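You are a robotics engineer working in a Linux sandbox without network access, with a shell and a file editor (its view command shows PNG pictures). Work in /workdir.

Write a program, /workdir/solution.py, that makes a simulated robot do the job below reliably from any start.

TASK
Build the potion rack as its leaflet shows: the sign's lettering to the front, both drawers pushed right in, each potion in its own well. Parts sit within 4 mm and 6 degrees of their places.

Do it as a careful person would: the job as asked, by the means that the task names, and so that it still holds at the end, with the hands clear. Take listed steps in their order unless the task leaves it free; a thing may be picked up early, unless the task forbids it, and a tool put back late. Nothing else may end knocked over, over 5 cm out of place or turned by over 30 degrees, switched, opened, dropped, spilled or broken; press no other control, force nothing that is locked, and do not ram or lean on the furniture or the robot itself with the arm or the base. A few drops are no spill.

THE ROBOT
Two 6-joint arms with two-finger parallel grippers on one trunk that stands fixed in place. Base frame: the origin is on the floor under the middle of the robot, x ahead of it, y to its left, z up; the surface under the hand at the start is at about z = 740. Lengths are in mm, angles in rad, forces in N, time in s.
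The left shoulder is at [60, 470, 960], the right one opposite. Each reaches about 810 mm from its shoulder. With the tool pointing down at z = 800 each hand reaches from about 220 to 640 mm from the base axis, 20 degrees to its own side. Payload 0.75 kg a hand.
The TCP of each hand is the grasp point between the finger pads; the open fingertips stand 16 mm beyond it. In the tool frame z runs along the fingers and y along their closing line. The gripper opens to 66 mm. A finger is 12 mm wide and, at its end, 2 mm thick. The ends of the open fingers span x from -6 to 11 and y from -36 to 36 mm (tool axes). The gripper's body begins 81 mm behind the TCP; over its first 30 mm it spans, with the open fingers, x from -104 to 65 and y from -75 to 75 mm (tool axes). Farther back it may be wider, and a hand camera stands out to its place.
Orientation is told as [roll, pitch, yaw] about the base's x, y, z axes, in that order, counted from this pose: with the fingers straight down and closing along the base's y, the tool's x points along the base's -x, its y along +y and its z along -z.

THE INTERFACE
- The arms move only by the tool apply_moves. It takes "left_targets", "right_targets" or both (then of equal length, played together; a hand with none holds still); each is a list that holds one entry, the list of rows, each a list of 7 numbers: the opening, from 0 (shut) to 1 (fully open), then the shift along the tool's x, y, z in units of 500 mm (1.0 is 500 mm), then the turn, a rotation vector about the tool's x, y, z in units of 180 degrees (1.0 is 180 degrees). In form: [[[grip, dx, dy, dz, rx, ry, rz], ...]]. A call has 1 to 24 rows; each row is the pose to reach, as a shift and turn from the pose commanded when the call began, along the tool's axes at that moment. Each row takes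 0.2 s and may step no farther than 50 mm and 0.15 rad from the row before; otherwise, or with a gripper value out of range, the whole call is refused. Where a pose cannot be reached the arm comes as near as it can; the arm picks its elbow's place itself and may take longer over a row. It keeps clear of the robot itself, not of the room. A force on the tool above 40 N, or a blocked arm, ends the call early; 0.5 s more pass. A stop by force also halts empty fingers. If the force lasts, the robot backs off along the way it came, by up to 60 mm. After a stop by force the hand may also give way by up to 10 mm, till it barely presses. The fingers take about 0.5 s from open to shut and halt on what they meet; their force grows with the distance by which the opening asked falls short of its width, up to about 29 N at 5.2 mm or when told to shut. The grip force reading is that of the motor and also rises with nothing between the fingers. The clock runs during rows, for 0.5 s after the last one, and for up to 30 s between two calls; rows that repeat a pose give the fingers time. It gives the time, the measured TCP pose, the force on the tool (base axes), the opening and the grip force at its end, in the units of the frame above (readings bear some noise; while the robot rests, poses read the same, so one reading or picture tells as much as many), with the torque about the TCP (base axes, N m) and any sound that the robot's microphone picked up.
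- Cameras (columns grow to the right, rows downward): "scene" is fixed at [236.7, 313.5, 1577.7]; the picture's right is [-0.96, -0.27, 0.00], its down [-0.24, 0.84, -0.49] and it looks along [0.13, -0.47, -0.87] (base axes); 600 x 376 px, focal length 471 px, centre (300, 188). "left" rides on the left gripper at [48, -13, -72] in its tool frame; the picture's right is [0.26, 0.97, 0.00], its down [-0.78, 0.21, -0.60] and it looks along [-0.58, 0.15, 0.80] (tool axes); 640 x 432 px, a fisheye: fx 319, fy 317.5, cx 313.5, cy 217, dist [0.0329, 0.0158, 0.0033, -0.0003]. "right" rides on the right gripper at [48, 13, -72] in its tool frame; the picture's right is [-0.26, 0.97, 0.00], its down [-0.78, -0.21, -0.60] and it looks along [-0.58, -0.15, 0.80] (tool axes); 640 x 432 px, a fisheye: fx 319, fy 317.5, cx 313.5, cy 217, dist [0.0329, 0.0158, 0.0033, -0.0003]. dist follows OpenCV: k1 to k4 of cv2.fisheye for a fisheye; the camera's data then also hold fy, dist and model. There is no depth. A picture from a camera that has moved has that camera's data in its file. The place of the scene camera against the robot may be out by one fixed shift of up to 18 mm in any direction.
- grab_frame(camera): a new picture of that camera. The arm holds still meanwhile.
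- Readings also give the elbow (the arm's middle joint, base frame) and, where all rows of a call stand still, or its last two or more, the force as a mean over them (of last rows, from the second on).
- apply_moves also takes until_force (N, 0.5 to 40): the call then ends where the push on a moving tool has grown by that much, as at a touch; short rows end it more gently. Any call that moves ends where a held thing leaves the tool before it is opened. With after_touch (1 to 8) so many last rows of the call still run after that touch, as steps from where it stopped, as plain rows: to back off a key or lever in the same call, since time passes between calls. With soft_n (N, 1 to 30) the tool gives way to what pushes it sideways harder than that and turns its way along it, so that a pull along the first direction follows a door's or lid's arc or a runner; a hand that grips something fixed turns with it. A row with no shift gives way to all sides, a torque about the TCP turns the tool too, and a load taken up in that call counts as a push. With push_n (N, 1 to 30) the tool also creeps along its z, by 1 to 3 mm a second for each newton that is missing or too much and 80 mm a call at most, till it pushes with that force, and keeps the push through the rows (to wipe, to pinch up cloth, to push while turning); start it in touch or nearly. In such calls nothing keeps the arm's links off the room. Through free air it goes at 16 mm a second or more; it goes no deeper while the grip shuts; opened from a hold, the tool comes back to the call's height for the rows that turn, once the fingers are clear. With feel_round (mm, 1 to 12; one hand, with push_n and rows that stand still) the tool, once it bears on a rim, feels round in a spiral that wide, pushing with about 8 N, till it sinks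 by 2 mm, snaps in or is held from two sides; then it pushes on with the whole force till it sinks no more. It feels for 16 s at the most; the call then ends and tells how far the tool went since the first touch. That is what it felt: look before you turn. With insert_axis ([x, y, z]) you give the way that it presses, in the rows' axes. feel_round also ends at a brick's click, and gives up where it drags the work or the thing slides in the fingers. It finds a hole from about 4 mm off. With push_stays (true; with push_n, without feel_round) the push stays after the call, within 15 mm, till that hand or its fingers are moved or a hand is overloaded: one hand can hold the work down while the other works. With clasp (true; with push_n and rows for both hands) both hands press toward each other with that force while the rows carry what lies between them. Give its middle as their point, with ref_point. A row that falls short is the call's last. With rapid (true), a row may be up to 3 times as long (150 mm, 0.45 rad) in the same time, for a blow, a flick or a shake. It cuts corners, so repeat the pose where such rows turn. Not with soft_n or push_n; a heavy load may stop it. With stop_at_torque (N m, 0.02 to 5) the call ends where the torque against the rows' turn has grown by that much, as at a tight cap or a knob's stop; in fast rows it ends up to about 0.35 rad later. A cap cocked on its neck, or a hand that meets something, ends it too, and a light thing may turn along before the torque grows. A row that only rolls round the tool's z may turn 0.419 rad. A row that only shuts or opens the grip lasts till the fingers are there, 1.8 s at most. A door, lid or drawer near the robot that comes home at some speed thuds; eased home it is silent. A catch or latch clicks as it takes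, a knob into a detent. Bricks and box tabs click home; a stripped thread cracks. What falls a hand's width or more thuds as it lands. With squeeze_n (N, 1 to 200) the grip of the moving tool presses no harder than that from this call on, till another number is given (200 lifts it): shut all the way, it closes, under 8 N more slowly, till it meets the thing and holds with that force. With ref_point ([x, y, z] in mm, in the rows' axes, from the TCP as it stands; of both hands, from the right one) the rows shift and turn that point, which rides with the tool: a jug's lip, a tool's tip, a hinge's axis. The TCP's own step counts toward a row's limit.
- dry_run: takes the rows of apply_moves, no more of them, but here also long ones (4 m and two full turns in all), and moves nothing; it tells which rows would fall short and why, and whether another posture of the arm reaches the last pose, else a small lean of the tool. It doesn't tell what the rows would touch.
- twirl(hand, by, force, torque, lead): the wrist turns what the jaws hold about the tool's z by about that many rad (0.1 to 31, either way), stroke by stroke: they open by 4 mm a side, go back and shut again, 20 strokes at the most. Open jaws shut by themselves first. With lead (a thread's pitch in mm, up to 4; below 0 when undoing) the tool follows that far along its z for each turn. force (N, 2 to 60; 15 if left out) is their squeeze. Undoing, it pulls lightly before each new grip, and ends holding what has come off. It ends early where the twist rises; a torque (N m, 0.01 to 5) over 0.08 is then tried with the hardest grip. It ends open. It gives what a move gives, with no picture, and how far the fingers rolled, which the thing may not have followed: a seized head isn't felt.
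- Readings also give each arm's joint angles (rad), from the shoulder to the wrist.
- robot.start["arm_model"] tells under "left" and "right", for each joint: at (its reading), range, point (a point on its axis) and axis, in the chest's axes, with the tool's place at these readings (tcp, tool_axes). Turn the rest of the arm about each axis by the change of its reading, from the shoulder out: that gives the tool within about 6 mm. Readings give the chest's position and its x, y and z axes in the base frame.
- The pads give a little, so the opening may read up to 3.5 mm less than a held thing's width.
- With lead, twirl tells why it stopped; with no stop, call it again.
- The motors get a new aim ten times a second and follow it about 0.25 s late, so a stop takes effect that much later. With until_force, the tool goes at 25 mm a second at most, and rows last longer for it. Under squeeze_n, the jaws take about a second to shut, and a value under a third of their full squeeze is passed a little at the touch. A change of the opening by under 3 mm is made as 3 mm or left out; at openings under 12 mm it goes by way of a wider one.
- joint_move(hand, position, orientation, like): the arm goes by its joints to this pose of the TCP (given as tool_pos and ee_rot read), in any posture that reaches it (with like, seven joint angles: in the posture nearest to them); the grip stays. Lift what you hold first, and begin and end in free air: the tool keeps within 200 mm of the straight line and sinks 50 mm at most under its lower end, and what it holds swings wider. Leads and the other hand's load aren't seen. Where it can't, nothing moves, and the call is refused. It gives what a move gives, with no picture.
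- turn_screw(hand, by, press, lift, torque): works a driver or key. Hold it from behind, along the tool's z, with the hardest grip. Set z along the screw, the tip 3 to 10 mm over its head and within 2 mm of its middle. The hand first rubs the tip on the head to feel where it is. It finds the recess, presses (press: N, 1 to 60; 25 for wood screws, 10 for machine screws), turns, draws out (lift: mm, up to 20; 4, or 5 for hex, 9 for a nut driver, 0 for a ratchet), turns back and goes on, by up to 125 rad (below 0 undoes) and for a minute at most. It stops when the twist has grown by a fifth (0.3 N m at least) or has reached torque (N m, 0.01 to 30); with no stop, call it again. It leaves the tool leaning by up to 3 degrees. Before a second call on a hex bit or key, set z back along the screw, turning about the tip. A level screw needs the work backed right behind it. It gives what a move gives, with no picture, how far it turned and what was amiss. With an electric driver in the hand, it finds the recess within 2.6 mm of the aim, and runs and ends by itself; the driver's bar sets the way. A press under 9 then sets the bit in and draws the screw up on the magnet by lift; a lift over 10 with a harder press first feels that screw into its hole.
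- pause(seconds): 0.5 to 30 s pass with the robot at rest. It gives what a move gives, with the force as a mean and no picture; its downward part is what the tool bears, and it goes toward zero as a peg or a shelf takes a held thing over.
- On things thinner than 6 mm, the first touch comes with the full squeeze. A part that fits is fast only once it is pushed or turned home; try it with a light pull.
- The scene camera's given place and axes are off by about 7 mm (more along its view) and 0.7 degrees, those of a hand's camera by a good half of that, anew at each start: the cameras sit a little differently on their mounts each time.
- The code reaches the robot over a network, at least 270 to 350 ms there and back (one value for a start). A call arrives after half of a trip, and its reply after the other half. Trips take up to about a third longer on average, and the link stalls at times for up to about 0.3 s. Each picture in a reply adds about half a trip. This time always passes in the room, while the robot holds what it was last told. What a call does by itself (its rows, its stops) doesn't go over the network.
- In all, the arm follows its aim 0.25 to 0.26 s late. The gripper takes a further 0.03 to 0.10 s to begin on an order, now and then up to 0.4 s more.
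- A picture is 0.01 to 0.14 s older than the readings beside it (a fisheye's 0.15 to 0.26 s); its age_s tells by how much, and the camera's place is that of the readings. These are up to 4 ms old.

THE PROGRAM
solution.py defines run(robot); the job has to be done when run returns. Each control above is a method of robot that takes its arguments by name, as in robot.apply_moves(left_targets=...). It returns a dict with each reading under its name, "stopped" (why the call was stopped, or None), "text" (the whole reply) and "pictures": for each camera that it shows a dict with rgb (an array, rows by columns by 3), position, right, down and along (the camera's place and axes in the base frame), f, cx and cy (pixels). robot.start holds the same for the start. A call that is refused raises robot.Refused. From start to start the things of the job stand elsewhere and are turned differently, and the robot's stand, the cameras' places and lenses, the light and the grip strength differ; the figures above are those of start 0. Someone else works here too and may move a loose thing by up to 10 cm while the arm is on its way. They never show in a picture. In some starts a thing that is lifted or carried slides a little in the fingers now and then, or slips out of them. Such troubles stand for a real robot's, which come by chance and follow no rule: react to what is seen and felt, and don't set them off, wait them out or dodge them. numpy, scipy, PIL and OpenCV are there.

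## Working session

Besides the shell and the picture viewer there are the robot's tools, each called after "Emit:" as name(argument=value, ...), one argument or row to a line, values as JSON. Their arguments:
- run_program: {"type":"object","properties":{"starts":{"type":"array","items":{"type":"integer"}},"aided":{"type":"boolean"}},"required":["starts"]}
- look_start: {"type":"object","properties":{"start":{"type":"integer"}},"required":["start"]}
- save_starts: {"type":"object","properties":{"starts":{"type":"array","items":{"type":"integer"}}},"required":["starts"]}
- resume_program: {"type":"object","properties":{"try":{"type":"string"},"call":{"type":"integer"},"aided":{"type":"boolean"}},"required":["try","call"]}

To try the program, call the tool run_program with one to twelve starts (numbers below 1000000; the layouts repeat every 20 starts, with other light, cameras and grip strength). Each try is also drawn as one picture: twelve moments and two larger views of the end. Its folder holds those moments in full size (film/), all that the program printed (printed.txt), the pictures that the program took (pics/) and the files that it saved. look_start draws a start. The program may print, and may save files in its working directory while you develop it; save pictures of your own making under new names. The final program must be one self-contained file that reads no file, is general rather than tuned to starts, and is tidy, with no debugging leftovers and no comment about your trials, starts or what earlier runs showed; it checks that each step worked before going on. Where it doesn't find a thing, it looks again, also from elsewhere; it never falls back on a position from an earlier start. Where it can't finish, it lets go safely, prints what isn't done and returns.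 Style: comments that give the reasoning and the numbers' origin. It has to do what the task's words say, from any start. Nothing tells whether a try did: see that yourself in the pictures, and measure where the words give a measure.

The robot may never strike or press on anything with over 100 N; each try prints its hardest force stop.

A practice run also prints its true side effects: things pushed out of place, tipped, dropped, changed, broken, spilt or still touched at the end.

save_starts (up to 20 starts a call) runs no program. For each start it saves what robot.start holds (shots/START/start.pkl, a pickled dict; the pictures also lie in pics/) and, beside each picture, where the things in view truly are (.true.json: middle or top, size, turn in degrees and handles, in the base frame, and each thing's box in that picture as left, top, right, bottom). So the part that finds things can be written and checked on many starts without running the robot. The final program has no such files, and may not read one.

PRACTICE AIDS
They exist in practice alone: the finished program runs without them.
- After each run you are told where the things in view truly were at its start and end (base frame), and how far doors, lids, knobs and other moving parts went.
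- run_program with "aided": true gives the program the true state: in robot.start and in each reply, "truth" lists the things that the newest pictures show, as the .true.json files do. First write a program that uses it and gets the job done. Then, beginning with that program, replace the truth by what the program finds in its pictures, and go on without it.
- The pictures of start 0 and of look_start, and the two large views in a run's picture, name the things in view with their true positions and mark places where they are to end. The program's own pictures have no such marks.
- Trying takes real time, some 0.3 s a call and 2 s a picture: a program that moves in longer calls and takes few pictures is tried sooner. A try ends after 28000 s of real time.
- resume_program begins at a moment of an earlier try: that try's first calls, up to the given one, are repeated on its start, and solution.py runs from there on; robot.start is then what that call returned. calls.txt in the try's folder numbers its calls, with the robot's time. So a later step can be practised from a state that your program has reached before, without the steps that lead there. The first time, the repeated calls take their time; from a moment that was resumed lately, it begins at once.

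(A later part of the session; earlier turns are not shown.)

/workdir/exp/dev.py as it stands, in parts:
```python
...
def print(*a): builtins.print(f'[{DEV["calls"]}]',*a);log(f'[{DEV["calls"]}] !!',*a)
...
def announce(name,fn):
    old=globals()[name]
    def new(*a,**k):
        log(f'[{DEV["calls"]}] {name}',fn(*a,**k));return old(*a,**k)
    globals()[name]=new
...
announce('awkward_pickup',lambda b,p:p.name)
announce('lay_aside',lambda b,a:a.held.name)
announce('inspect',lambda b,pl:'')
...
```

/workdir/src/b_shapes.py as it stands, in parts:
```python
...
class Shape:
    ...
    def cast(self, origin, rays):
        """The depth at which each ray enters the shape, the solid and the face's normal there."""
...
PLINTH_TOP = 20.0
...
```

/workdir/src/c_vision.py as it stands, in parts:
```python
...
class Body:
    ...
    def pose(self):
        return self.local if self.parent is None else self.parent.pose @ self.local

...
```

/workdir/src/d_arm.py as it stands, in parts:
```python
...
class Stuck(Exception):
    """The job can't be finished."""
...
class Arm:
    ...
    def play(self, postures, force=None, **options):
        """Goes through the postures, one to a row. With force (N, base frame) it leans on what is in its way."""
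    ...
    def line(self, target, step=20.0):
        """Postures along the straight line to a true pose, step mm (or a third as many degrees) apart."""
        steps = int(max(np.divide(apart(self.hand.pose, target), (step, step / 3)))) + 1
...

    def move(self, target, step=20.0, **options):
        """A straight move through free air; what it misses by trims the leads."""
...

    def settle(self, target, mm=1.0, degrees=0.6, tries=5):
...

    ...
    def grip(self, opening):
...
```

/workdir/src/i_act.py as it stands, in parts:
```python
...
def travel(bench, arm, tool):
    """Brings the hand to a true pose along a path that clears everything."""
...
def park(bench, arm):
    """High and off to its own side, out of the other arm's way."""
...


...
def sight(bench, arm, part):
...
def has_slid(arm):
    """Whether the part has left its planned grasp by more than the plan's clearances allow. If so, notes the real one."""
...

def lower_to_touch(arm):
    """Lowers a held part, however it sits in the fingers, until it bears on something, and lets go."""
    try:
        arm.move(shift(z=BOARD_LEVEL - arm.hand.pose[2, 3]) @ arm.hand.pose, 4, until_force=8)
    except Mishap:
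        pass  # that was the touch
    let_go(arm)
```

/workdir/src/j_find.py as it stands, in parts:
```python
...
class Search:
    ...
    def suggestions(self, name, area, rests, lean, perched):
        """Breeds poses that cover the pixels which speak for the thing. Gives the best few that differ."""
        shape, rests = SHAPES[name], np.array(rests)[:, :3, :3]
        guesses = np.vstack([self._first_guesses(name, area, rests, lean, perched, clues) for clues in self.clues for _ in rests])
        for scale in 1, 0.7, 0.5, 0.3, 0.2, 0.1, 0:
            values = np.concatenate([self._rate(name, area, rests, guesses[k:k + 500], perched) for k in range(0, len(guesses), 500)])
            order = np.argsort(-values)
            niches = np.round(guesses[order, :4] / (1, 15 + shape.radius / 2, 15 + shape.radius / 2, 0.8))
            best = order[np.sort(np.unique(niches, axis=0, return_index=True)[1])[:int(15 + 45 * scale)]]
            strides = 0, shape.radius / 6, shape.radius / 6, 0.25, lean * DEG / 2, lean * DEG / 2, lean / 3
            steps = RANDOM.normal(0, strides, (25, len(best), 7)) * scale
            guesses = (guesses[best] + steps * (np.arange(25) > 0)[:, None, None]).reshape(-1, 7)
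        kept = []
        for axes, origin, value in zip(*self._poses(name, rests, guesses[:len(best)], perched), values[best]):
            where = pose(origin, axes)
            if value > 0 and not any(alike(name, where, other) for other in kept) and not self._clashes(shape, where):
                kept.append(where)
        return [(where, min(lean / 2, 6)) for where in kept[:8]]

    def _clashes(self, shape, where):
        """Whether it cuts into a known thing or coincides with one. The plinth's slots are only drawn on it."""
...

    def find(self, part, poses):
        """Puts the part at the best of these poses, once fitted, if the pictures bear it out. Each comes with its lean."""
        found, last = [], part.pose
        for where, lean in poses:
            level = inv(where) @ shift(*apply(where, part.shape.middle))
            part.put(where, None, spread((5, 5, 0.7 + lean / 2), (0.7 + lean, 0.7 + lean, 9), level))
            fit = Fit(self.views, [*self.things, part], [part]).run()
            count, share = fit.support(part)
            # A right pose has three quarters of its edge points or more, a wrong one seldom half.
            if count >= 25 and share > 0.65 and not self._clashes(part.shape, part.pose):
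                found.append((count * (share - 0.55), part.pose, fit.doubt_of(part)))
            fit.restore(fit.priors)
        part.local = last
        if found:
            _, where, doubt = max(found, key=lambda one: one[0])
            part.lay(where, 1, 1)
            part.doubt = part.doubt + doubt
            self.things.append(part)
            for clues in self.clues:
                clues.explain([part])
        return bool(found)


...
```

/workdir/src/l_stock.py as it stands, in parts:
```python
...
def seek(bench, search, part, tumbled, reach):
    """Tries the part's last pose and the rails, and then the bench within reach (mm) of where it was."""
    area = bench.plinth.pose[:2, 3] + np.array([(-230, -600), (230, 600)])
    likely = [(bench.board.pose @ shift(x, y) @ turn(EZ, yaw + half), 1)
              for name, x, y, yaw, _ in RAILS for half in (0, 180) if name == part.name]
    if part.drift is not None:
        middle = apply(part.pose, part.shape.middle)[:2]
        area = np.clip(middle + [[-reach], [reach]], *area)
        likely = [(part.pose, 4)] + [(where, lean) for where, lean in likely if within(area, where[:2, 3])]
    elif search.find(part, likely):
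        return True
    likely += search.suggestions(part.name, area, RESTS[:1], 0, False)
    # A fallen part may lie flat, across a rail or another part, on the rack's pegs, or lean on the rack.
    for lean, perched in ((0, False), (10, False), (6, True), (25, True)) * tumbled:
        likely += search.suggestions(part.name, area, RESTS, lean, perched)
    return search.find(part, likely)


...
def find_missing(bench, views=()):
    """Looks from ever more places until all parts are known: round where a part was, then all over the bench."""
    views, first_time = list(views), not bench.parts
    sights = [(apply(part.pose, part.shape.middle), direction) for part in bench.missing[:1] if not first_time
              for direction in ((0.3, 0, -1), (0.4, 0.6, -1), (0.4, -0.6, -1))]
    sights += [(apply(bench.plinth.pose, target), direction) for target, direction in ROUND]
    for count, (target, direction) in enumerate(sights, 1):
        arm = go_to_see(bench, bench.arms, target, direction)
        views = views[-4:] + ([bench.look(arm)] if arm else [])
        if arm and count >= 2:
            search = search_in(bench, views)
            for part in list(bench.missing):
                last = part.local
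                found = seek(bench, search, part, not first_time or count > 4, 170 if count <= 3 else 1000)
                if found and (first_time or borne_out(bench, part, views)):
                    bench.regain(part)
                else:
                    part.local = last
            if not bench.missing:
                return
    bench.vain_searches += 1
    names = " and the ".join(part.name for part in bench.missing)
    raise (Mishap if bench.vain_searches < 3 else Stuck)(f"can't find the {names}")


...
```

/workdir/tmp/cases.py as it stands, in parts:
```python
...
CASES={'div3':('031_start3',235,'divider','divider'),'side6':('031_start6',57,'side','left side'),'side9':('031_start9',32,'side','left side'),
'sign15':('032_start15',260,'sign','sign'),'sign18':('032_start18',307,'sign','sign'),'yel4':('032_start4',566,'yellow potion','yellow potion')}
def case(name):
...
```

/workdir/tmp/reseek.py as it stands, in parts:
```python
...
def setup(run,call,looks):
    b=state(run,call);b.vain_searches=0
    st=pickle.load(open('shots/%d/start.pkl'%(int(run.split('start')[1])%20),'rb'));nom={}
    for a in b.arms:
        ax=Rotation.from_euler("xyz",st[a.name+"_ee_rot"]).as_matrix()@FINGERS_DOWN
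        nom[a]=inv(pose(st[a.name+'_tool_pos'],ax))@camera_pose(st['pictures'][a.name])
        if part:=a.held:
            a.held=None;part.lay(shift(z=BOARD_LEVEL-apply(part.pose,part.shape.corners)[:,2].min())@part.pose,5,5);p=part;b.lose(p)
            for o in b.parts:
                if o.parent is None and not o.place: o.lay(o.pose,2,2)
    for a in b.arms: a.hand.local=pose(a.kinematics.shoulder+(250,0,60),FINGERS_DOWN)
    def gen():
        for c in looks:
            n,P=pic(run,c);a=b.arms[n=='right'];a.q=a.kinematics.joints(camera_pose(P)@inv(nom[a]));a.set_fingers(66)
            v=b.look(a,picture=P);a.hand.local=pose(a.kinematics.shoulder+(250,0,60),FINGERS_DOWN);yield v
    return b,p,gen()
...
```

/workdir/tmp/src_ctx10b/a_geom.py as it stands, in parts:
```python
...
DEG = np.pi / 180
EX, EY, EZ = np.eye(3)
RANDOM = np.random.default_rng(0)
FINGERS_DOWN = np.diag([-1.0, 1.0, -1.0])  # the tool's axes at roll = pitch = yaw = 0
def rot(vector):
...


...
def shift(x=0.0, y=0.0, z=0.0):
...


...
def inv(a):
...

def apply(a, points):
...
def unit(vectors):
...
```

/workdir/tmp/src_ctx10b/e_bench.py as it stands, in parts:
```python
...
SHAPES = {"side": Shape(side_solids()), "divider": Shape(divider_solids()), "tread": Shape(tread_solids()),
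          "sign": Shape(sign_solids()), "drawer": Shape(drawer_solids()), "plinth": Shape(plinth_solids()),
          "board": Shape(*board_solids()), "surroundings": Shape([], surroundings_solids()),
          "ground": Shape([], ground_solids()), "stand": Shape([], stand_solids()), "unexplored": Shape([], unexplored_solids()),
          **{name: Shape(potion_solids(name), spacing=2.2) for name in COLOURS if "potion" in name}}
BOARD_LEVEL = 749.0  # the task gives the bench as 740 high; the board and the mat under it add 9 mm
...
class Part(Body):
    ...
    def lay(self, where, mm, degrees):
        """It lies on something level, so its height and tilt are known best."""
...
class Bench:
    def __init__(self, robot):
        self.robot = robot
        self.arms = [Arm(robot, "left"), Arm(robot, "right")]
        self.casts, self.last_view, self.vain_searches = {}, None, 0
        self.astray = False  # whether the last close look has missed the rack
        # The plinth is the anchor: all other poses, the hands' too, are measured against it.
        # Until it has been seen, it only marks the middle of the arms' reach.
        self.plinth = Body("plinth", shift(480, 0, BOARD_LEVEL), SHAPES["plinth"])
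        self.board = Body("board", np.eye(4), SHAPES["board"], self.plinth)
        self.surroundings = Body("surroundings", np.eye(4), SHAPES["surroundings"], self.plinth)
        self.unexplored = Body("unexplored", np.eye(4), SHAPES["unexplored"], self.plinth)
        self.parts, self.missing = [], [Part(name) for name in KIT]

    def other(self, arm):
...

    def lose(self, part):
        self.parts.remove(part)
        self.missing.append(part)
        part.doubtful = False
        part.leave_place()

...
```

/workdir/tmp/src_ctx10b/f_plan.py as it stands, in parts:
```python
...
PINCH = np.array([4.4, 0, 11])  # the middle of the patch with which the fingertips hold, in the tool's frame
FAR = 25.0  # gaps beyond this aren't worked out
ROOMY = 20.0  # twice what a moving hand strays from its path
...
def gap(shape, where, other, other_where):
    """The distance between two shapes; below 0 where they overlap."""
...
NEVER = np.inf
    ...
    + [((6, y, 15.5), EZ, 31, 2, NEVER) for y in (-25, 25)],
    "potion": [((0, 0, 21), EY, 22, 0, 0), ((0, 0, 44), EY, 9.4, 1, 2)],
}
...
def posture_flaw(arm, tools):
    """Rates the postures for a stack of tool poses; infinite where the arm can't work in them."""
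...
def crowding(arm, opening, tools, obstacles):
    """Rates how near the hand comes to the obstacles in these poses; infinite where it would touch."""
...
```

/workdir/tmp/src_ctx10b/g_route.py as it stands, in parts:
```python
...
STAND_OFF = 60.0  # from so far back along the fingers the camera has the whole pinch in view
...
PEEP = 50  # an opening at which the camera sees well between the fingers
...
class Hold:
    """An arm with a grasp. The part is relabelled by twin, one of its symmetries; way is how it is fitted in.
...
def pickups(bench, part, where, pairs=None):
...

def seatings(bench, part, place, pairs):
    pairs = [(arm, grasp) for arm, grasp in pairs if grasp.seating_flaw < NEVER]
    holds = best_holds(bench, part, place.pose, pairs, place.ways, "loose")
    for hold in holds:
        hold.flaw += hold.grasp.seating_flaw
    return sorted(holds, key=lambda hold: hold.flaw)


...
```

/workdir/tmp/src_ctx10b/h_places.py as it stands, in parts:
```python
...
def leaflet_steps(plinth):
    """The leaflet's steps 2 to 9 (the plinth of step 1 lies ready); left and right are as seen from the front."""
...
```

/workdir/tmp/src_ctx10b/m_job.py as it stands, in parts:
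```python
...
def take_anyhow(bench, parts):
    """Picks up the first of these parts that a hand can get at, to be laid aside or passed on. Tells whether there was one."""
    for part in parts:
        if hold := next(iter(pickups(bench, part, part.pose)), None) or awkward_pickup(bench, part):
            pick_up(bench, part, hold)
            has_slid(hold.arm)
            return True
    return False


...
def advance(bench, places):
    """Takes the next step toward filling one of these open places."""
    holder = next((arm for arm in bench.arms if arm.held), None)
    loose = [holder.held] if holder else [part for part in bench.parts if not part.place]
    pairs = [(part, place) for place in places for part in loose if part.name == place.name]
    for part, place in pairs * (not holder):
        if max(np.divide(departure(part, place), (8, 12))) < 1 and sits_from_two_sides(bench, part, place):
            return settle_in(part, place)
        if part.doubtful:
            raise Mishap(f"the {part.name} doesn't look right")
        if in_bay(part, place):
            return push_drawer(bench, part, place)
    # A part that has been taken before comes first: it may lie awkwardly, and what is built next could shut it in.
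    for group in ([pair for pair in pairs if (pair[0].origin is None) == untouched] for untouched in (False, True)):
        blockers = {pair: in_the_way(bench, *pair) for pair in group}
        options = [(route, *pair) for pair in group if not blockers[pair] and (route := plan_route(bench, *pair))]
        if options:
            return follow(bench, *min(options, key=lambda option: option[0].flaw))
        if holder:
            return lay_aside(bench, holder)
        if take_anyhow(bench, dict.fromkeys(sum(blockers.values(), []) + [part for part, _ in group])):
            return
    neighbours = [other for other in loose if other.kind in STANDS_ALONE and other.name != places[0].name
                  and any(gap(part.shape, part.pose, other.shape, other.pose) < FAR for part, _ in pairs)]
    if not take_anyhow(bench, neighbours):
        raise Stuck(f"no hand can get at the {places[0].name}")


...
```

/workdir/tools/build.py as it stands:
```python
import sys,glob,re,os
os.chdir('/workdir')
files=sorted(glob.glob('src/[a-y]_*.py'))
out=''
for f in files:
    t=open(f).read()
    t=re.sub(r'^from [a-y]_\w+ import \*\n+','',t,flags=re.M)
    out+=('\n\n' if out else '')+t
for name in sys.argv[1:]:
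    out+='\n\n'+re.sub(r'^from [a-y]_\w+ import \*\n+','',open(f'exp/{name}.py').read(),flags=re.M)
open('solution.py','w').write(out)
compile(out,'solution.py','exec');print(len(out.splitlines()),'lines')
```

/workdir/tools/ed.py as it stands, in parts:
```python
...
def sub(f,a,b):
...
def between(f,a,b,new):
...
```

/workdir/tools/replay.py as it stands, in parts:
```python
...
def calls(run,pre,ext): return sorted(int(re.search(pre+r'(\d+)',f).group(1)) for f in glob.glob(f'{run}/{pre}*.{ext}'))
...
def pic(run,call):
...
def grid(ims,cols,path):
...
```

```bash
cd /workdir && cat tmp/awk.py; cat tmp/cases.py | head -60; grep -n "" runs/035_start8/log.txt | sed -n 1,400p | grep -n -i -E "drop|slip|find|mishap" | cut -c1-200 | head -40
```

```text
from cases import *
import time
for name in CASES:
    b,parts,pl=case(name)
    for p in parts:
        t=time.time();u=pickups(b,p,p.pose);t1=time.time()
        h=awkward_pickup(b,p)
        print(name,p.name,'usual',len(u),'%.0fs'%(t1-t),'awk',None if h is None else (h.arm.name,round(h.flaw,1),h.grasp.pinch.round(),h.grasp.width,(to_twist(h.skew)[3:]/DEG).round(),(p.pose@h.twin@h.grasp.tool@h.skew)[:3,2].round(2)),'%.0fs'%(time.time()-t1),flush=True)
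from replay import *
CASES={'div3':('031_start3',235,'divider','divider'),'side6':('031_start6',57,'side','left side'),'side9':('031_start9',32,'side','left side'),
'sign15':('032_start15',260,'sign','sign'),'sign18':('032_start18',307,'sign','sign'),'yel4':('032_start4',566,'yellow potion','yellow potion')}
def case(name):
    run,call,pn,title=CASES[name];run='runs/'+run
    cs=calls(run,'state','pkl');n=min([c for c in cs if c>=call] or [max(cs)])
    b=load(f'{run}/state{n}.pkl')[0]
    if name=='div3':
        a=b.arms[0];p=a.held;a.held=None;p.lay(b.plinth.pose@from_twist(np.r_[47.5,109,3.3,np.array([-66.5,-1.6,1.1])*DEG]),.5,.5)
    steps=leaflet_steps(b.plinth);places={p.title:p for s in steps for p in s}
    for p in b.parts:
        if p.place: p.place=places[p.place.title];p.place.part=p
    for a in b.arms:
        if a.held: print('note: holds',a.held.name)
    parts=[p for p in b.parts if p.name==pn and not p.place]
    return b,parts,places[title]
if __name__=='__main__':
  for name in CASES:
    b,parts,pl=case(name)
    for p in parts:
        print(name,p.name,'mid',apply(inv(b.plinth.pose)@p.pose,p.shape.middle),'abs',apply(p.pose,p.shape.middle),'axes',(inv(b.plinth.pose)@p.pose)[:3,:3].T.round(1).tolist())
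        res=collections.Counter()
        for arm in b.arms:
            for g in grasps_of(p.name):
                for twin in symmetries_of(p.name):
                    T=p.pose@twin@g.tool
                    if T[2,2]>0.1: continue
                    f=posture_flaw(arm,np.array([T@shift(z=-k) for k in (0,25,60)]+[shift(z=35)@T])).max()
                    sh=hand_shape(arm.kinematics.hand_sign,g.wide)
                    gs={o.name:min(gap(sh,T@shift(z=-k),o.shape,o.pose) for k in (0,25,60)) for o in b.obstacles(p)}
                    w=min(gs,key=gs.get)
                    res[arm.name[0],'reach' if f<np.inf else '-', 'clear' if gs[w]>1 else f'near {w}' if gs[w]>-3 else 'hit']+=1
        print('   ',dict(res))
3:3:[0] find_missing ['red potion', 'yellow potion', 'green potion', 'blue potion', 'drawer', 'drawer', 'side', 'side', 'divider', 'sign', 'tread', 'tread']
139:139:[208] !! DROP tread row 19 of 19 at [-30.7  -1.5  87.4  -0.1  -6.6   0.1]
140:140:[209] !! dropped
142:142:[210] !! the tread has slipped out
143:143:[210] find_missing ['tread']
173:173:[245] !! can't find the tread
175:175:[245] find_missing ['tread']
205:205:[281] !! can't find the tread
213:213:[295] !! DROP tread row 7 of 7 at [-139.8  152.3   31.7    0.    -0.5  179.8]
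214:214:[296] !! dropped
216:216:[297] !! the tread has slipped out
217:217:[297] find_missing ['tread']
261:261:[354] !! DROP sign row 5 of 18 at [ 102.8 -134.3  124.8   -2.3   -1.8    1.1]
263:263:[355] !! dropped
265:265:[356] !! the sign has slipped out
266:266:[356] find_missing ['sign']
300:300:[394] find_missing ['sign', 'side']
324:324:[422] find_missing ['sign', 'side']
361:361:    find_missing(bench)
366:366:  File "solution.py", line 2320, in find_missing
```

```bash
cd /workdir && sed -n 139,150p runs/035_start8/log.txt | cut -c1-200; ./py - <<'E'
from replay import *
ims=[]
for c in (212,214,216):
    try:
        n,p=pic('runs/035_start8',c);ims.append(p['rgb'][::-1,::-1,::-1])
    except Exception as e: print(c,e)
print([int(l.split()[0]) for l in open('runs/035_start8/calls.txt') if 'grab_frame' in l and 205<int(l.split()[0])<230])
E
```

```text
[208] !! DROP tread row 19 of 19 at [-30.7  -1.5  87.4  -0.1  -6.6   0.1]
[209] !! dropped
== checkpoint 209
[210] !! the tread has slipped out
[210] find_missing ['tread']
   look212 r marks=522,0.71 hand[-0.7  0.8 -1.1  0.2 -0.1 -0.1] divider:48,0.35
   look214 r marks=520,0.73 hand[ 0.3  0.2 -0.6 -0.   0.1 -0. ] divider:59,0.46
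   seek tread (True, 170) False  5s
   look217 l marks=536,0.67 hand[ 0.  -0.8  0.3 -0.2  0.  -0.1] divider:59,0.45
   seek tread (True, 170) False  8s
   look219 l marks=283,0.65 hand[ 0.3  1.1 -0.1 -0.  -0.  -0.1] side:50,0.28 side:42,0.41 divider:28,0.39
   seek tread (True, 1000) False  15s
216 216 is not in list
[207, 212, 214, 217, 219, 222, 224, 226, 228]
```

```bash
cd /workdir && ./py - <<'E'
from replay import *
ims=[]
for c in (212,214,217,219):
    n,p=pic('runs/035_start8',c);ims.append(p['rgb'][::-1,::-1,::-1].copy())
grid(ims,2,'tmp/v.png')
E
```

```text
(no output)
```

View /workdir/tmp/v.png

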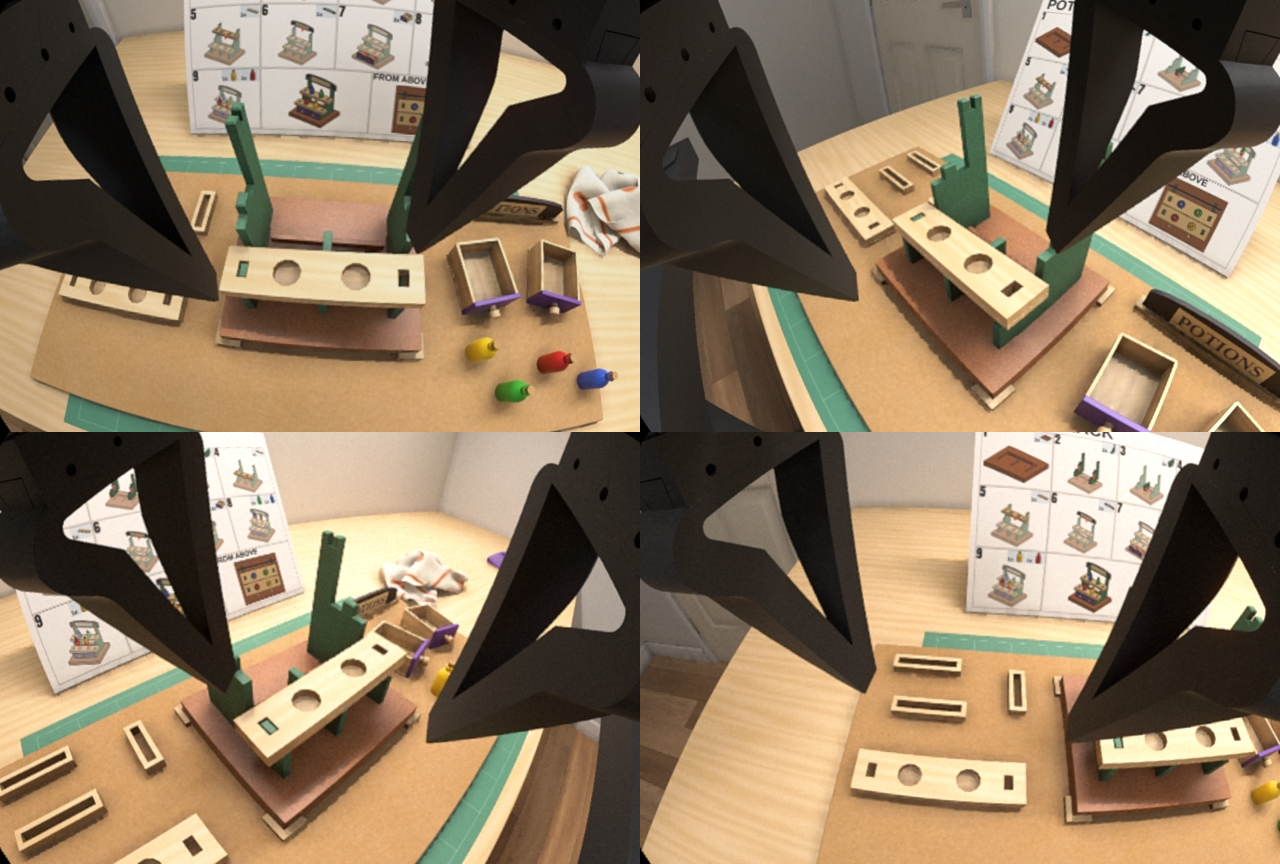

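```bash
cd /workdir && ./py - <<'E'
from ed import *
between('j_find','    def _clashes(self','    def find(self','''    def _clashes(self, name, where):
        """Whether it cuts into a known thing or coincides with one. Slots, holes and wells are only drawn on their parts."""
        shape = SHAPES[name]
        return any(gap(shape, where, body.shape, body.pose) < (-15 if {"plinth", "tread"} & {name, body.name} and body.name in NESTING else -3.5)
                   or np.linalg.norm(apply(where, shape.middle) - apply(body.pose, body.shape.middle)) < 6
                   for body in [self.ground, *self.things])

''')
E
cat tools/ed.py; sed -n '/def _clashes/,/def find/p' src/j_find.py
```

```text
def _p(f): return '/workdir/'+f if '/' in f or '.' in f else f'/workdir/src/{f}.py'
def sub(f,a,b):
    f=_p(f)
    t=open(f).read(); assert t.count(a)==1,(f,a,t.count(a)); open(f,'w').write(t.replace(a,b))
def between(f,a,b,new):
    f=_p(f)
    t=open(f).read(); i=t.index(a); j=t.index(b,i) if b else len(t); open(f,'w').write(t[:i]+new+t[j:])
    def _clashes(self, name, where):
        """Whether it cuts into a known thing or coincides with one. Slots, holes and wells are only drawn on their parts."""
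        shape = SHAPES[name]
        return any(gap(shape, where, body.shape, body.pose) < (-15 if {"plinth", "tread"} & {name, body.name} and body.name in NESTING else -3.5)
                   or np.linalg.norm(apply(where, shape.middle) - apply(body.pose, body.shape.middle)) < 6
                   for body in [self.ground, *self.things])

    def find(self, part, poses):
```

```bash
cd /workdir && ./py - <<'E'
from ed import *
between('j_find','    def _clashes(self','    def find(self','''    def _clashes(self, name, where):
        """Whether it cuts into a known thing or coincides with one. Slots, holes and wells are only drawn on their parts."""
        shape = SHAPES[name]
        sunk = {"plinth": 15, {"tread": "side", "potion": "tread"}.get(name.split()[-1]): 8}
        return any(gap(shape, where, body.shape, body.pose) < -sunk.get(body.name, 3.5)
                   or np.linalg.norm(apply(where, shape.middle) - apply(body.pose, body.shape.middle)) < 6
                   for body in [self.ground, *self.things])

''')
sub('j_find','not self._clashes(shape, where):','not self._clashes(name, where):')
sub('j_find','not self._clashes(part.shape, part.pose):','not self._clashes(part.name, part.pose):')
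sub('l_stock','''    if part.drift is not None:
        middle''','''    if part.drift is not None:
        likely += [(shift(z=up) @ place.pose, 5) for step in leaflet_steps(bench.plinth) for place in step
                   for up in (0, 8) if place.name == part.name]
        middle''')
sub('l_stock','''"""Tries the part's last pose and the rails, and then''','''"""Tries the part's last pose, the rails and its places in the rack, and then''')
E
./py tools/build.py >/dev/null; cat tools/off.py | head -20; ./py tmp/reseek.py 035_start8:210
```

```text
import sys; sys.path.insert(0,'/workdir/src')
import glob,importlib,os
mod=os.path.basename(sorted(glob.glob('/workdir/src/[a-y]_*.py'))[-1])[:-3]
exec(f'from {mod} import *')
import pickle,json,time
np.set_printoptions(precision=1,suppress=True,linewidth=200)
KIND={'stepped side':'side','drawer divider':'divider','bottle tread':'tread','herb drawer':'drawer','potions sign':'sign'}
def truthpose(t): return shift(t['centre'][0],t['centre'][1],t['foot_top_z'][0])@turn(EZ,t['yaw']+90)
def tw(T): t=to_twist(T);return np.r_[t[:3],t[3:]/DEG]
def alltruth(st):
    th={}
    for c in ['scene','left','right']:
        for t in json.load(open(f'/workdir/shots/{st}/pics/000_{c}.true.json'))['things']: th[(t['name'],tuple(t['centre']))]=t
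    return list(th.values())
class Fake:
    def __init__(s,st): s.start=pickle.load(open(f'/workdir/shots/{st}/start.pkl','rb'))
def offline(st):
    b=Bench(Fake(st));T=alltruth(st)
    for t in T:
        n=KIND.get(t['name'],t['name'])
035_start8 210 tread 2 found (no ref) [-30.   3.  71.  -5.  -0.  -1.] 11s
```

```bash
cd /workdir && grep -n "" runs/035_start18/log.txt | sed -n '/\[19[0-9]\] !! DROP/,+22p' | cut -c1-190; ls runs/035_start18/state*.pkl | tr '\n' ' '; ls exp; cat exp/res*.py 2>/dev/null | head -20
```

```text
runs/035_start18/state130.pkl runs/035_start18/state133.pkl runs/035_start18/state161.pkl runs/035_start18/state190.pkl runs/035_start18/state193.pkl runs/035_start18/state207.pkl runs/035_start18/state230.pkl runs/035_start18/state271.pkl runs/035_start18/state274.pkl runs/035_start18/state275.pkl runs/035_start18/state288.pkl runs/035_start18/state292.pkl runs/035_start18/state311.pkl runs/035_start18/state331.pkl runs/035_start18/state333.pkl runs/035_start18/state34.pkl runs/035_start18/state341.pkl runs/035_start18/state345.pkl runs/035_start18/state360.pkl runs/035_start18/state366.pkl runs/035_start18/state388.pkl runs/035_start18/state399.pkl runs/035_start18/state404.pkl runs/035_start18/state429.pkl runs/035_start18/state439.pkl runs/035_start18/state452.pkl runs/035_start18/state462.pkl runs/035_start18/state473.pkl runs/035_start18/state483.pkl runs/035_start18/state497.pkl runs/035_start18/state507.pkl runs/035_start18/state520.pkl runs/035_start18/state530.pkl runs/035_start18/state541.pkl runs/035_start18/state551.pkl runs/035_start18/state563.pkl runs/035_start18/state573.pkl runs/035_start18/state588.pkl runs/035_start18/state598.pkl runs/035_start18/state623.pkl runs/035_start18/state633.pkl runs/035_start18/state64.pkl runs/035_start18/state653.pkl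 runs/035_start18/state67.pkl runs/035_start18/state675.pkl runs/035_start18/state716.pkl runs/035_start18/state748.pkl runs/035_start18/state785.pkl runs/035_start18/state8.pkl runs/035_start18/state813.pkl runs/035_start18/state823.pkl runs/035_start18/state866.pkl runs/035_start18/state869.pkl runs/035_start18/state879.pkl runs/035_start18/state915.pkl runs/035_start18/state98.pkl all1.py
ctl.py
dev.py
drop.py
drop2.py
one.py
plates.py
probe.py
side1.py
signlook.py
snap.py
survey.py
trace.py
```

```bash
cd /workdir && grep -E "^\[|^==|seek" runs/035_start18/log.txt | awk '/\[19[0-9]\]/{p=1} p' | head -24 | cut -c1-190; cat exp/one.py
```

```text
[193] settle_in divider [ 0.1 -0.1 -0.1  0.3 -0.1  0.1]
== checkpoint 193
[193] pick_up tread R 0.9 p[ 0 20 9] z[ -0  0 -10] cam[ -1 -10 -0] str459
[205] seat lower tread R 1.4 p[ 0 20 9] z[ 0  0 -10] cam[ -1 -10 -0] str510 pivot[0. 0. 0.] entry[-2.  -1.3 12.6  0.  -7.   0. ]
[206] !! DROP tread row 6 of 11 at [-66.4  -1.4 112.   -0.2  -6.7  -0.2]
[207] !! dropped
== checkpoint 207
[208] !! the tread has slipped out
[208] find_missing ['tread']
   seek tread (True, 170) True [-106.7   -2.8   18.7  179.6   -0.2   10.6] err[-0.9 -0.8  0.7] 8s
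   seek tread (True, 35) True [-106.5   -2.5   18.1  179.3   -0.3   15.6] err[-0.3 -0.5  0.2] 17s
[218] awkward_pickup tread
[218] pick_up tread L 0.7 p[0 0 9] z[ -0  0 -10] cam[ 1 10 0] str564
[228] put_down [367.4  64.2 749.    0.    0.   -3. ]
[229] !! DROP tread row 4 of 4 at [-139.9  212.    31.3    0.6    0.3   -0.2]
[230] !! dropped
== checkpoint 230
[231] !! the tread has slipped out
[231] find_missing ['tread']
   seek tread (True, 170) True [-141.1  211.2    0.9    0.2    0.3   -0. ] err[-1.   0.2  0.9] 14s
   seek tread (True, 35) True [-140.8  211.6    0.7    0.1    0.2   -0.1] err[-0.8  0.6  0.7] 33s
[240] pick_up tread R 1.9 p[ 0 20 9] z[ 0 4 -9] cam[-1 -9 -4] str566
[252] seat lower tread R 1.5 p[ 0 20 9] z[ 0 4 -9] cam[-0 -9 -4] str483 pivot[0. 0. 0.] entry[-2.  -1.3 12.6  0.  -7.   0. ]
== checkpoint 271
def run(robot):
    robot=Spy(robot);b,steps=restore(robot,RESUME)
    places=next(s for s in steps if not all(p.part for p in s));place=next(p for p in places if not p.part)
    part=next(p for p in b.parts if p.name==place.name and not p.place)
    try: pick_up(b,part,plan_route(b,part,place).first)
    except Mishap as e: print('MISHAP',e)
```

```bash
cd /workdir && cp -r src tmp/src_ctx11a && ./py - <<'E'
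from ed import *
sub('f_plan','''    "potion": [((0, 0, 21), EY, 22, 0, 0), ((0, 0, 44), EY, 9.4, 1, 2)],''','''    "potion": [((0, 0, 21), EY, 22, 0, 0), ((0, 0, 44), EY, 9.4, 1, 2), ((0, 0, 25), EZ, 50, 3, NEVER)],''')
sub('i_act','''def lower_to_touch(arm):''','''def drag_clear(bench, part):
    """Drags a part that no grasp gets at into the open, with the shut fingertips on its top. Tells whether that was tried."""
    def room(drag):
        """The gap to the nearest thing, with the part 3 mm up so that what it lies on doesn't count."""
        return min(gap(part.shape, shift(*drag + 3 * EZ) @ part.pose, body.shape, body.pose) for body in obstacles)

    obstacles, above = bench.obstacles(part), apply(part.pose, part.shape.wires.mean(0)) + 200 * EZ
    top = above - EZ * min(part.shape.cast(apply(inv(part.pose), above), -part.pose[2:3, :3])[0][0], 200)
    drags = [rot(EZ * angle * DEG) @ EX * mm for angle in range(0, 360, 30) for mm in (30, 60)]
    drags = [drag for drag in drags if min(room(drag * share) for share in (0.2, 0.5, 1)) > min(room(0 * EX), 2) - 0.5]
    options = [(holds[0].flaw + np.linalg.norm(drag) / 30, drag) for drag in drags
               if (holds := pickups(bench, part, shift(*drag) @ part.pose))]
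    best = Hold(np.inf, None, None)
    for _, drag in sorted(options, key=lambda option: option[0]):
        for arm, tilt, yaw in itertools.product(bench.arms, RANDOM.normal(0, (0.25, 0.25, 0), (12, 3)), range(0, 360, 45)):
            tool = pose(top, rot(tilt) @ rot(EZ * yaw * DEG) @ FINGERS_DOWN) @ shift(*-FINGERTIPS)
            tools = np.array([shift(*step) @ tool for step in (STAND_OFF * EZ, 2 * EZ, drag / 2 + 2 * EZ, drag + 2 * EZ)])
            flaw = posture_flaw(arm, tools).max() + 10 * tilt @ tilt
            if flaw < best.flaw and (flaw := flaw + crowding(arm, 0, tools, obstacles) + crowding(arm, PEEP, tools[:1], obstacles)) < best.flaw:
                best = Hold(flaw, arm, tool)
        if arm := best.arm:
            park(bench, bench.other(arm))
            arm.opening, before = PEEP, part.pose
            travel(bench, arm, shift(z=STAND_OFF) @ best.grasp)
            sight(bench, arm, part)
            arm.grip(0)
            tool = shift(*(part.pose - before)[:3, 3]) @ best.grasp
            arm.settle(shift(z=8) @ tool, 1.5, 1.0, 3)
            arm.play(arm.line(tool, 3))
            arm.play([arm.q] * 3 + arm.line(shift(*drag) @ tool, 4), force=-4 * EZ)
            part.lay(shift(*drag) @ part.pose, 8, 8)
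            part.doubtful = True
            arm.move(shift(z=STAND_OFF) @ arm.hand.pose, 10)
            return True
    return False


def lower_to_touch(arm):''')
sub('f_plan','''FAR = 25.0 ''','''FINGERTIPS = np.array([4.4, 0, 16])
FAR = 25.0 ''')
sub('m_job','''            has_slid(hold.arm)
            return True
    return False''','''            has_slid(hold.arm)
            return True
    return any(drag_clear(bench, part) for part in parts)''')
E
cat > tmp/drag.py <<'E'
from cases import *
import time,i_act
class Stop(Exception): pass
def fake(b,arm): raise Stop(arm)
CASES['tread18']=('035_start18',230,'tread','upper tread')
for name in CASES:
    b,parts,pl=case(name)
    for p in parts:
        t=time.time()
        def tr(b,arm,tool):
            f=sys._getframe(1).f_locals
            print(name,p.name,'mid',apply(inv(b.plinth.pose)@p.pose,p.shape.middle).round(),'drag',f['drag'].round(),len(f['options']),arm.name,round(f['best'].flaw,1),tool[:3,2].round(2),'top',f['top'].round(),'%.0fs'%(time.time()-t));raise Stop
        i_act.travel=tr;i_act.park=lambda *a:None
        try: print(name,p.name,drag_clear(b,p),'%.0fs'%(time.time()-t))
        except Stop: pass
E
./py tmp/drag.py
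```

```text
div3 divider False 1s
side6 side mid [ 54. 243.  17.] drag [-60.   0.   0.] 17 left 1.1 [ 0.1  0.1 -1. ] top [589. 245. 770.] 5s
side6 side False 2s
note: holds side
side9 side mid [ -3.  62. 123.] drag [ 0. 30.  0.] 24 left 0.4 [ 0.  -0.1 -1. ] top [497. 132. 889.] 14s
side9 side mid [-49. 178.  17.] drag [30.  0.  0.] 1 left 0.0 [-0.1 -0.  -1. ] top [420. 239. 767.] 0s
sign15 sign False 1s
sign18 sign False 1s
note: holds red potion
yel4 yellow potion mid [-21. -42.  80.] drag [-30.   0.   0.] 11 left 1.7 [ 0.3 -0.  -1. ] top [461.  19. 840.] 32s
note: holds tread
tread18 tread mid [-140.  212.   39.] drag [-26. -15.   0.] 24 left 0.1 [-0.1  0.1 -1. ] top [366.  66. 795.] 35s
tread18 tread mid [-105.   -2.   11.] drag [-52.  30.   0.] 10 right 0.6 [-0.2  0.1 -1. ] top [ 390. -150.  767.] 6s
```

```bash
cd /workdir && cat >> tmp/cases.py <<'E'
CASES['tread18']=('035_start18',230,'tread','upper tread')
E
./py tmp/awk.py 2>&1 | cut -c1-200; ./py tmp/cases.py | cut -c1-330 | grep -A1 -E "^(sign|div)"
```

```text
div3 divider usual 0 0s awk ('left', np.float64(13.5), array([-20.,   0.,  40.]), 8, array([17.,  0.,  5.]), array([ 0.2, -0.7, -0.7])) 5s
side6 side usual 3 1s awk ('left', np.float64(0.3), array([-55.,  -3.,  32.]), 36, array([1., 0., 5.]), array([ 0.,  0., -1.])) 1s
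side6 side usual 0 0s awk ('left', np.float64(5.2), array([ 44.,   3., 110.]), 24, array([-18.,   0.,   6.]), array([-0. , -0.8, -0.6])) 5s
note: holds side
side9 side usual 150 1s awk ('left', np.float64(0.0), array([-11.,   0.,  81.]), 8, array([0., 0., 0.]), array([ 0.1,  0.1, -1. ])) 1s
side9 side usual 4 0s awk ('left', np.float64(0.4), array([-52.,  -3.,  32.]), 36, array([-4.,  0., -3.]), array([-0.1, -0. , -1. ])) 1s
sign15 sign usual 0 1s awk None 6s
sign18 sign usual 0 0s awk ('right', np.float64(3.5), array([ 4., 37., 19.]), 38, array([8., 0., 7.]), array([-0. ,  0.7, -0.7])) 4s
note: holds red potion
yel4 yellow potion usual 0 1s awk ('right', np.float64(7.4), array([-9.,  0.,  4.]), 22, array([-1.,  0.,  2.]), array([ 0.1,  0.6, -0.8])) 8s
note: holds tread
tread18 tread usual 374 2s awk ('left', np.float64(0.0), array([ 0., 51.,  4.]), 42, array([-0.,  0., -0.]), array([ 0. ,  0.3, -0.9])) 1s
tread18 tread usual 0 0s awk ('right', np.float64(5.9), array([ 0., 14.,  1.]), 42, array([ 8.,  0., -4.]), array([ 0.3,  0. , -0.9])) 8s
div3 divider mid [ 46.7 131.5  13.1] abs [511.5 153.2 762.1] axes [[1.0, 0.0, 0.0], [-0.0, 0.4, -0.9], [-0.0, 0.9, 0.4]]
    {('l', '-', 'hit'): 182, ('l', 'reach', 'hit'): 118, ('r', '-', 'hit'): 300}
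--
sign15 sign mid [100.2 -40.1   8.4] abs [ 518.2 -151.6  757.4] axes [[-0.2, -0.0, -1.0], [0.0, -1.0, -0.0], [-1.0, -0.0, 0.2]]
    {('l', '-', 'hit'): 270, ('r', '-', 'hit'): 193, ('r', 'reach', 'hit'): 77}
sign18 sign mid [117.3 -82.6   4.8] abs [ 607.5 -241.7  753.8] axes [[0.3, -0.0, 1.0], [-0.0, -1.0, 0.0], [1.0, -0.1, -0.3]]
    {('l', '-', 'hit'): 260, ('r', '-', 'hit'): 210, ('r', 'reach', 'hit'): 50}
```

```bash
cd /workdir && ./py - <<'E'
from ed import *
between('i_act','def drag_clear(bench, part):','def lower_to_touch(arm):','''def drag_clear(bench, part):
    """Drags a part that no grasp gets at into the open, with the shut fingertips on its top. Tells whether it could try."""
    arm, tool, drag = plan_drag(bench, part)
    if arm is None:
        return False
    park(bench, bench.other(arm))
    arm.opening, planned = PEEP, part.pose
    travel(bench, arm, shift(z=STAND_OFF) @ tool)
    sight(bench, arm, part)
    arm.grip(0)
    tool = shift(*(part.pose - planned)[:3, 3]) @ tool
    arm.settle(shift(z=8) @ tool, 1.5, 1.0, 3)
    arm.play(arm.line(tool, 3))
    arm.play([arm.q] * 3 + arm.line(shift(*drag) @ tool, 4), force=-4 * EZ)
    part.lay(shift(*drag) @ part.pose, 8, 8)
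    part.doubtful = True
    arm.move(shift(z=STAND_OFF) @ arm.hand.pose, 10)
    return True


''')
sub('g_route','''def seatings(bench''','''def useful_drags(bench, part):
    """The shifts by which a part can slide to where a usual grasp gets at it, the shortest first."""
    def room(drag):
        """With the part 3 mm up, what it lies on doesn't count."""
        return min(gap(part.shape, shift(*drag + 3 * EZ) @ part.pose, body.shape, body.pose) for body in bench.obstacles(part))

    needed = min(room(0 * EX), 2) - 1.5
    for mm in (30, 60, 120) * bool(apply(part.pose, part.shape.corners)[:, 2].min() < BOARD_LEVEL + PLINTH_TOP + 5):
        drags = [rot(EZ * angle * DEG) @ EX * mm for angle in range(0, 360, 30)]
        options = [(holds[0].flaw, drag) for drag in drags if all(room(drag * k / mm) > needed for k in range(6, mm + 1, 6))
                   and (holds := pickups(bench, part, shift(*drag) @ part.pose))]
        yield from (drag for _, drag in sorted(options, key=lambda option: option[0]))


def plan_drag(bench, part):
    """An arm, its tool's pose on top of the part, and the drag; or Nones. Touched ahead of its middle, a part follows straight."""
    obstacles, best = bench.obstacles(part), (np.inf, None, None)
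    for drag in useful_drags(bench, part):
        for ahead in 0, 35, 70:
            above = apply(part.pose, part.shape.wires.mean(0)) + ahead * unit(drag) + 200 * EZ
            depth = part.shape.cast(apply(inv(part.pose), above), -part.pose[2:3, :3])[0][0]
            tilts = RANDOM.normal(0, (0.3, 0.3, 0), (20 * (depth < np.inf), 3))
            for arm, tilt, yaw in itertools.product(bench.arms, tilts, range(0, 360, 30)):
                tool = pose(above - depth * EZ, rot(tilt) @ rot(EZ * yaw * DEG) @ FINGERS_DOWN) @ shift(*-FINGERTIPS)
                tools = np.array([shift(*step) @ tool for step in (STAND_OFF * EZ, *np.linspace(4 * EZ, drag + 4 * EZ, 4))])
                flaw = posture_flaw(arm, tools).max() + 10 * tilt @ tilt + ahead / 50
                if flaw < best[0]:
                    flaw += crowding(arm, 0, tools, obstacles) + crowding(arm, PEEP, tools[:1], obstacles)
                    best = min(best, (flaw, arm, tool), key=lambda option: option[0])
        if best[1]:
            return *best[1:], drag
    return None, None, None


def seatings(bench''')
E
cat > tmp/drag.py <<'E'
from cases import *
import time
for name in sys.argv[1:] or CASES:
    b,parts,pl=case(name)
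    for p in parts:
        if p.parent: continue
        t=time.time();arm,tool,drag=plan_drag(b,p)
        print(name,p.name,'mid',apply(inv(b.plinth.pose)@p.pose,p.shape.middle).round(),arm and (arm.name,drag.round(),tool[:3,2].round(2),apply(inv(b.plinth.pose)@tool,FINGERTIPS).round()),'%.0fs'%(time.time()-t))
E
./py tmp/drag.py
```

```text
div3 divider mid [ 47. 131.  13.] ('left', array([-120.,    0.,    0.]), array([ 0. , -0.1, -1. ]), array([ 47., 131.,  17.])) 2s
side6 side mid [ 54. 243.  17.] ('left', array([-26.,  15.,   0.]), array([-0.1, -0.1, -1. ]), array([ 34., 241.,  21.])) 3s
side6 side mid [132. 232.   9.] ('left', array([-104.,   60.,    0.]), array([ 0.1, -0. , -1. ]), array([ 87., 233.,  29.])) 4s
note: holds side
side9 side mid [-49. 178.  17.] ('left', array([30.,  0.,  0.]), array([-0.1,  0. , -1. ]), array([-66., 170.,  18.])) 1s
sign15 sign mid [100. -40.   8.] None 1s
sign18 sign mid [117. -83.   5.] None 1s
note: holds red potion
yel4 yellow potion mid [-21. -42.  80.] None 0s
note: holds tread
tread18 tread mid [-105.   -2.   11.] ('right', array([-26.,  15.,   0.]), array([-0. ,  0.1, -1. ]), array([-105.,   -2.,   18.])) 4s
```

```bash
cd /workdir && ./py - <<'E'
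sys=__import__('sys');sys.path.insert(0,'tmp')
from cases import *
for name in 'sign15','sign18':
    b,parts,pl=case(name);p=parts[0]
    def room(drag): return min((gap(p.shape, shift(*drag + 3 * EZ) @ p.pose, o.shape, o.pose),o.name) for o in b.obstacles(p))
    print(name,room(0*EX),b.plinth.pose[:3,3])
    for ang in (240,270,300):
        d=rot(EZ*ang*DEG)@EX
        print(ang,[(round(room(d*k)[0],1),room(d*k)[1][:3]) for k in (6,12,30,60,90,120)],[len(pickups(b,p,shift(*d*k)@p.pose)) for k in (60,120,180)])
E
```

```text
sign15 (np.float64(0.05156440292049069), 'plinth') [ 420.5 -105.8  749. ]
240 [(np.float64(-2.6), 'pli'), (np.float64(-5.3), 'pli'), (np.float64(-8.1), 'pli'), (np.float64(-9.9), 'pli'), (np.float64(-9.9), 'pli'), (np.float64(-9.9), 'pli')] [0, 0, 0]
270 [(np.float64(-1.7), 'boa'), (np.float64(-2.6), 'boa'), (np.float64(-2.5), 'boa'), (np.float64(-2.9), 'boa'), (np.float64(-2.8), 'boa'), (np.float64(-2.5), 'boa')] [0, 0, 0]
300 [(np.float64(-0.9), 'boa'), (np.float64(-2.4), 'boa'), (np.float64(1.5), 'boa'), (np.float64(-7.1), 'sur'), (np.float64(-18.7), 'sur'), (np.float64(-21.5), 'sur')] [0, 0, 0]
sign18 (np.float64(-1.98320064422043), 'board') [ 494.7 -153.1  749. ]
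240 [(np.float64(-2.5), 'boa'), (np.float64(-2.0), 'boa'), (np.float64(-2.4), 'boa'), (np.float64(-7.6), 'pli'), (np.float64(-9.7), 'pli'), (np.float64(-1.0), 'boa')] [0, 0, 0]
270 [(np.float64(-2.4), 'boa'), (np.float64(-2.3), 'boa'), (np.float64(-2.1), 'boa'), (np.float64(-1.6), 'boa'), (np.float64(-1.2), 'boa'), (np.float64(-0.7), 'boa')] [0, 0, 0]
300 [(np.float64(-1.6), 'boa'), (np.float64(-0.6), 'boa'), (np.float64(-7.6), 'sur'), (np.float64(-15.2), 'sur'), (np.float64(-18.6), 'sur'), (np.float64(-22.1), 'sur')] [0, 0, 0]
```

```bash
cd /workdir && ./py - <<'E'
from ed import *
sub('e_bench','self.casts, self.last_view, self.vain_searches = {}, None, 0','self.casts, self.last_view, self.vain_efforts = {}, None, 0')
sub('e_bench','''    def lose(self, part):''','''    def in_vain(self, reason):
        """Searches and last resorts draw at random, so one that comes to nothing is worth a few more goes."""
        self.vain_efforts += 1
        raise (Mishap if self.vain_efforts < 4 else Stuck)(reason)

    def lose(self, part):''')
sub('l_stock','''    bench.vain_searches += 1
    names = " and the ".join(part.name for part in bench.missing)
    raise (Mishap if bench.vain_searches < 3 else Stuck)(f"can't find the {names}")''','''    bench.in_vain("can't find the " + " and the ".join(part.name for part in bench.missing))''')
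sub('m_job','''        raise Stuck(f"no hand can get at the {places[0].name}")''','''        for part, _ in pairs:
            part.doubtful = True  # it may not lie quite as it seems
        bench.in_vain(f"no hand can get at the {places[0].name}")''')
sub('exp/dev.py','b.vain_searches=0','b.vain_efforts=0')
sub('exp/dev.py',"announce('lay_aside'","announce('drag_clear',lambda b,p:p.name)\nannounce('lay_aside'")
sub('tmp/reseek.py','b.vain_searches=0','b.vain_efforts=0')
E
cat > exp/t1.py <<'E'
RESUME='/workdir/runs/035_start18/state207.pkl'
def HOOK(b,steps): del steps[3:]
awkward_pickup=lambda b,p:None
E
./py tools/build.py dev t1 && ./py tools/names.py | head
```

```text
2841 lines
unused local z in box 175
unused local start in __init__ 202
unused local normals in __init__ 202
unused local length in board_solids 341
unused local where in board_solids 341
unused local half in board_solids 341
unused local best in balance 639
unused local doubt in _look 693
unused local blur in _explore 704
unused local but in obstacles 1051
```

Emit:
resume_program(
  try="035_start18",
  call=207,
  aided=true,
)

```text
start 18: the program ran to its end; ended at 769 s after 110 calls; force stops 0; side effects: none; picture: runs/036_start18/film.png
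truly, at the start (base frame, mm): stepped side middle [568.0, 126.0, 831.0], turned 0.0 degrees; bottle tread middle [428.0, 95.0, 756.0], turned -90.0 degrees; herb drawer middle [472.0, -301.0, 766.0], turned -80.0 degrees; stepped side middle [508.0, 114.0, 831.0], turned -180.0 degrees; bottle tread middle [343.0, -93.0, 756.0], turned 88.0 degrees; herb drawer middle [472.0, -398.0, 766.0], turned -105.0 degrees; drawer divider middle [538.0, 18.0, 773.0], turned -90.0 degrees; potions sign middle [571.0, -352.0, 769.0], turned -90.0 degrees; red potion middle [378.0, -377.0, 774.0], turned -90.0 degrees; yellow potion middle [378.0, -265.0, 774.0], turned -90.0 degrees; blue potion middle [377.0, -440.0, 774.0], turned 86.0 degrees; green potion middle [363.0, -317.0, 774.0], turned -157.0 degrees; potion rack plinth middle [478.0, -130.0, 764.0], turned -90.0 degrees; potion rack board middle [453.0, -130.0, 750.0], turned -90.0 degrees
truly, at the end (base frame, mm): stepped side middle [483.0, -64.0, 837.0], turned -90.0 degrees; bottle tread middle [428.0, 95.0, 756.0], turned -90.0 degrees; herb drawer middle [471.0, -301.0, 766.0], turned -80.0 degrees; stepped side middle [483.0, -196.0, 837.0], turned -90.0 degrees; bottle tread middle [448.0, -130.0, 812.0], turned 90.0 degrees; herb drawer middle [472.0, -398.0, 766.0], turned -105.0 degrees; drawer divider middle [464.0, -131.0, 780.0], turned 90.0 degrees; potions sign middle [571.0, -352.0, 769.0], turned -90.0 degrees; red potion middle [378.0, -377.0, 774.0], turned -90.0 degrees; yellow potion middle [378.0, -265.0, 774.0], turned -90.0 degrees; blue potion middle [377.0, -440.0, 774.0], turned 86.0 degrees; green potion middle [363.0, -317.0, 774.0], turned -157.0 degrees; tea towel middle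 [598.0, -603.0, 760.0], its own corners [[591.0, -736.0, 741.0], [657.0, -621.0, 742.0], [541.0, -498.0, 741.0], [570.0, -688.0, 759.0]], 23% lying open
[208] the tread has slipped out
[317] real 246 s
```

```bash
cd /workdir && grep -E "^\[|seek" runs/036_start18/log.txt | cut -c1-170; ./py tools/names.py | grep -v "unused local"
```

```text
[208] !! the tread has slipped out
[208] find_missing ['tread']
   seek tread (True, 170) True [-106.9   -2.9   19.3    0.2  171.8   -0.4] err[-0.9 -1.   1.3] 9s
   seek tread (True, 35) True [-106.6   -2.4   18.4  179.3   -0.3   15.6] err[-0.4 -0.4  0.5] 19s
[218] drag_clear tread
[227] find_missing ['tread']
   seek tread (True, 170) True [-111.5   -0.7   15.2    0.9 -179.5    0. ] err[-1.5 -0.7  1.2] 8s
   seek tread (True, 35) True [-110.9   -0.5   14.6    0.9 -179.6   -0.1] err[-1.  -0.5  0.6] 19s
[237] drag_clear tread
[246] find_missing ['tread']
   seek tread (True, 170) True [-125.8    6.3   13.8 -179.8   -0.9   -0.5] err[-0.7 -0.7 -0.2] 8s
   seek tread (True, 35) True [-125.6    6.3   14.3 -180.    -0.8    0.2] err[-0.6 -0.7  0.3] 19s
[256] pick_up tread L 3.7 p[ 0 50 5] z[-0 -4 -9] cam[ 0 9 -4] str578
[268] hand_over tread [410.7  56.7 933.8] R 0.0 p[ 0 20 9] z[-1 8 -6] cam[-5 -6 -6] str517
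[286] seat lower tread R 1.5 p[ 0 20 9] z[ -0 -1 -10] cam[ -1 -10  1] str527 pivot[0. 0. 0.] entry[-2.  -1.3 12.6  0.  -7.   0. ]
[312] settle_in lower tread [-0.1  0.4  0.7  0.2 -0.3  0.1]
[312] inspect 
[317] !! real 246 s
unused globals ['P', 'os', 'potion_solids', 'sys']
unused attrs ['CLASSES', '__getattr__', 'persistent_id', 'persistent_load', 'reducer_override']
long lines [(363, 129), (470, 126), (914, 126), (987, 129), (1134, 130), (1217, 136), (1242, 138), (1487, 127), (1498, 131), (1545, 134), (1574, 133), (1605, 127), (1616, 142), (1700, 135), (1705, 130), (1715, 126), (1782, 126), (1954, 133), (1982, 127), (2057, 127), (2072, 130), (2074, 134), (2185, 127), (2274, 131), (2298, 127), (2349, 126), (2351, 130), (2367, 129), (2439, 134), (2449, 130), (2562, 127), (2642, 126), (2741, 150), (2749, 145), (2751, 176), (2776, 147), (2781, 167), (2796, 158)]
```

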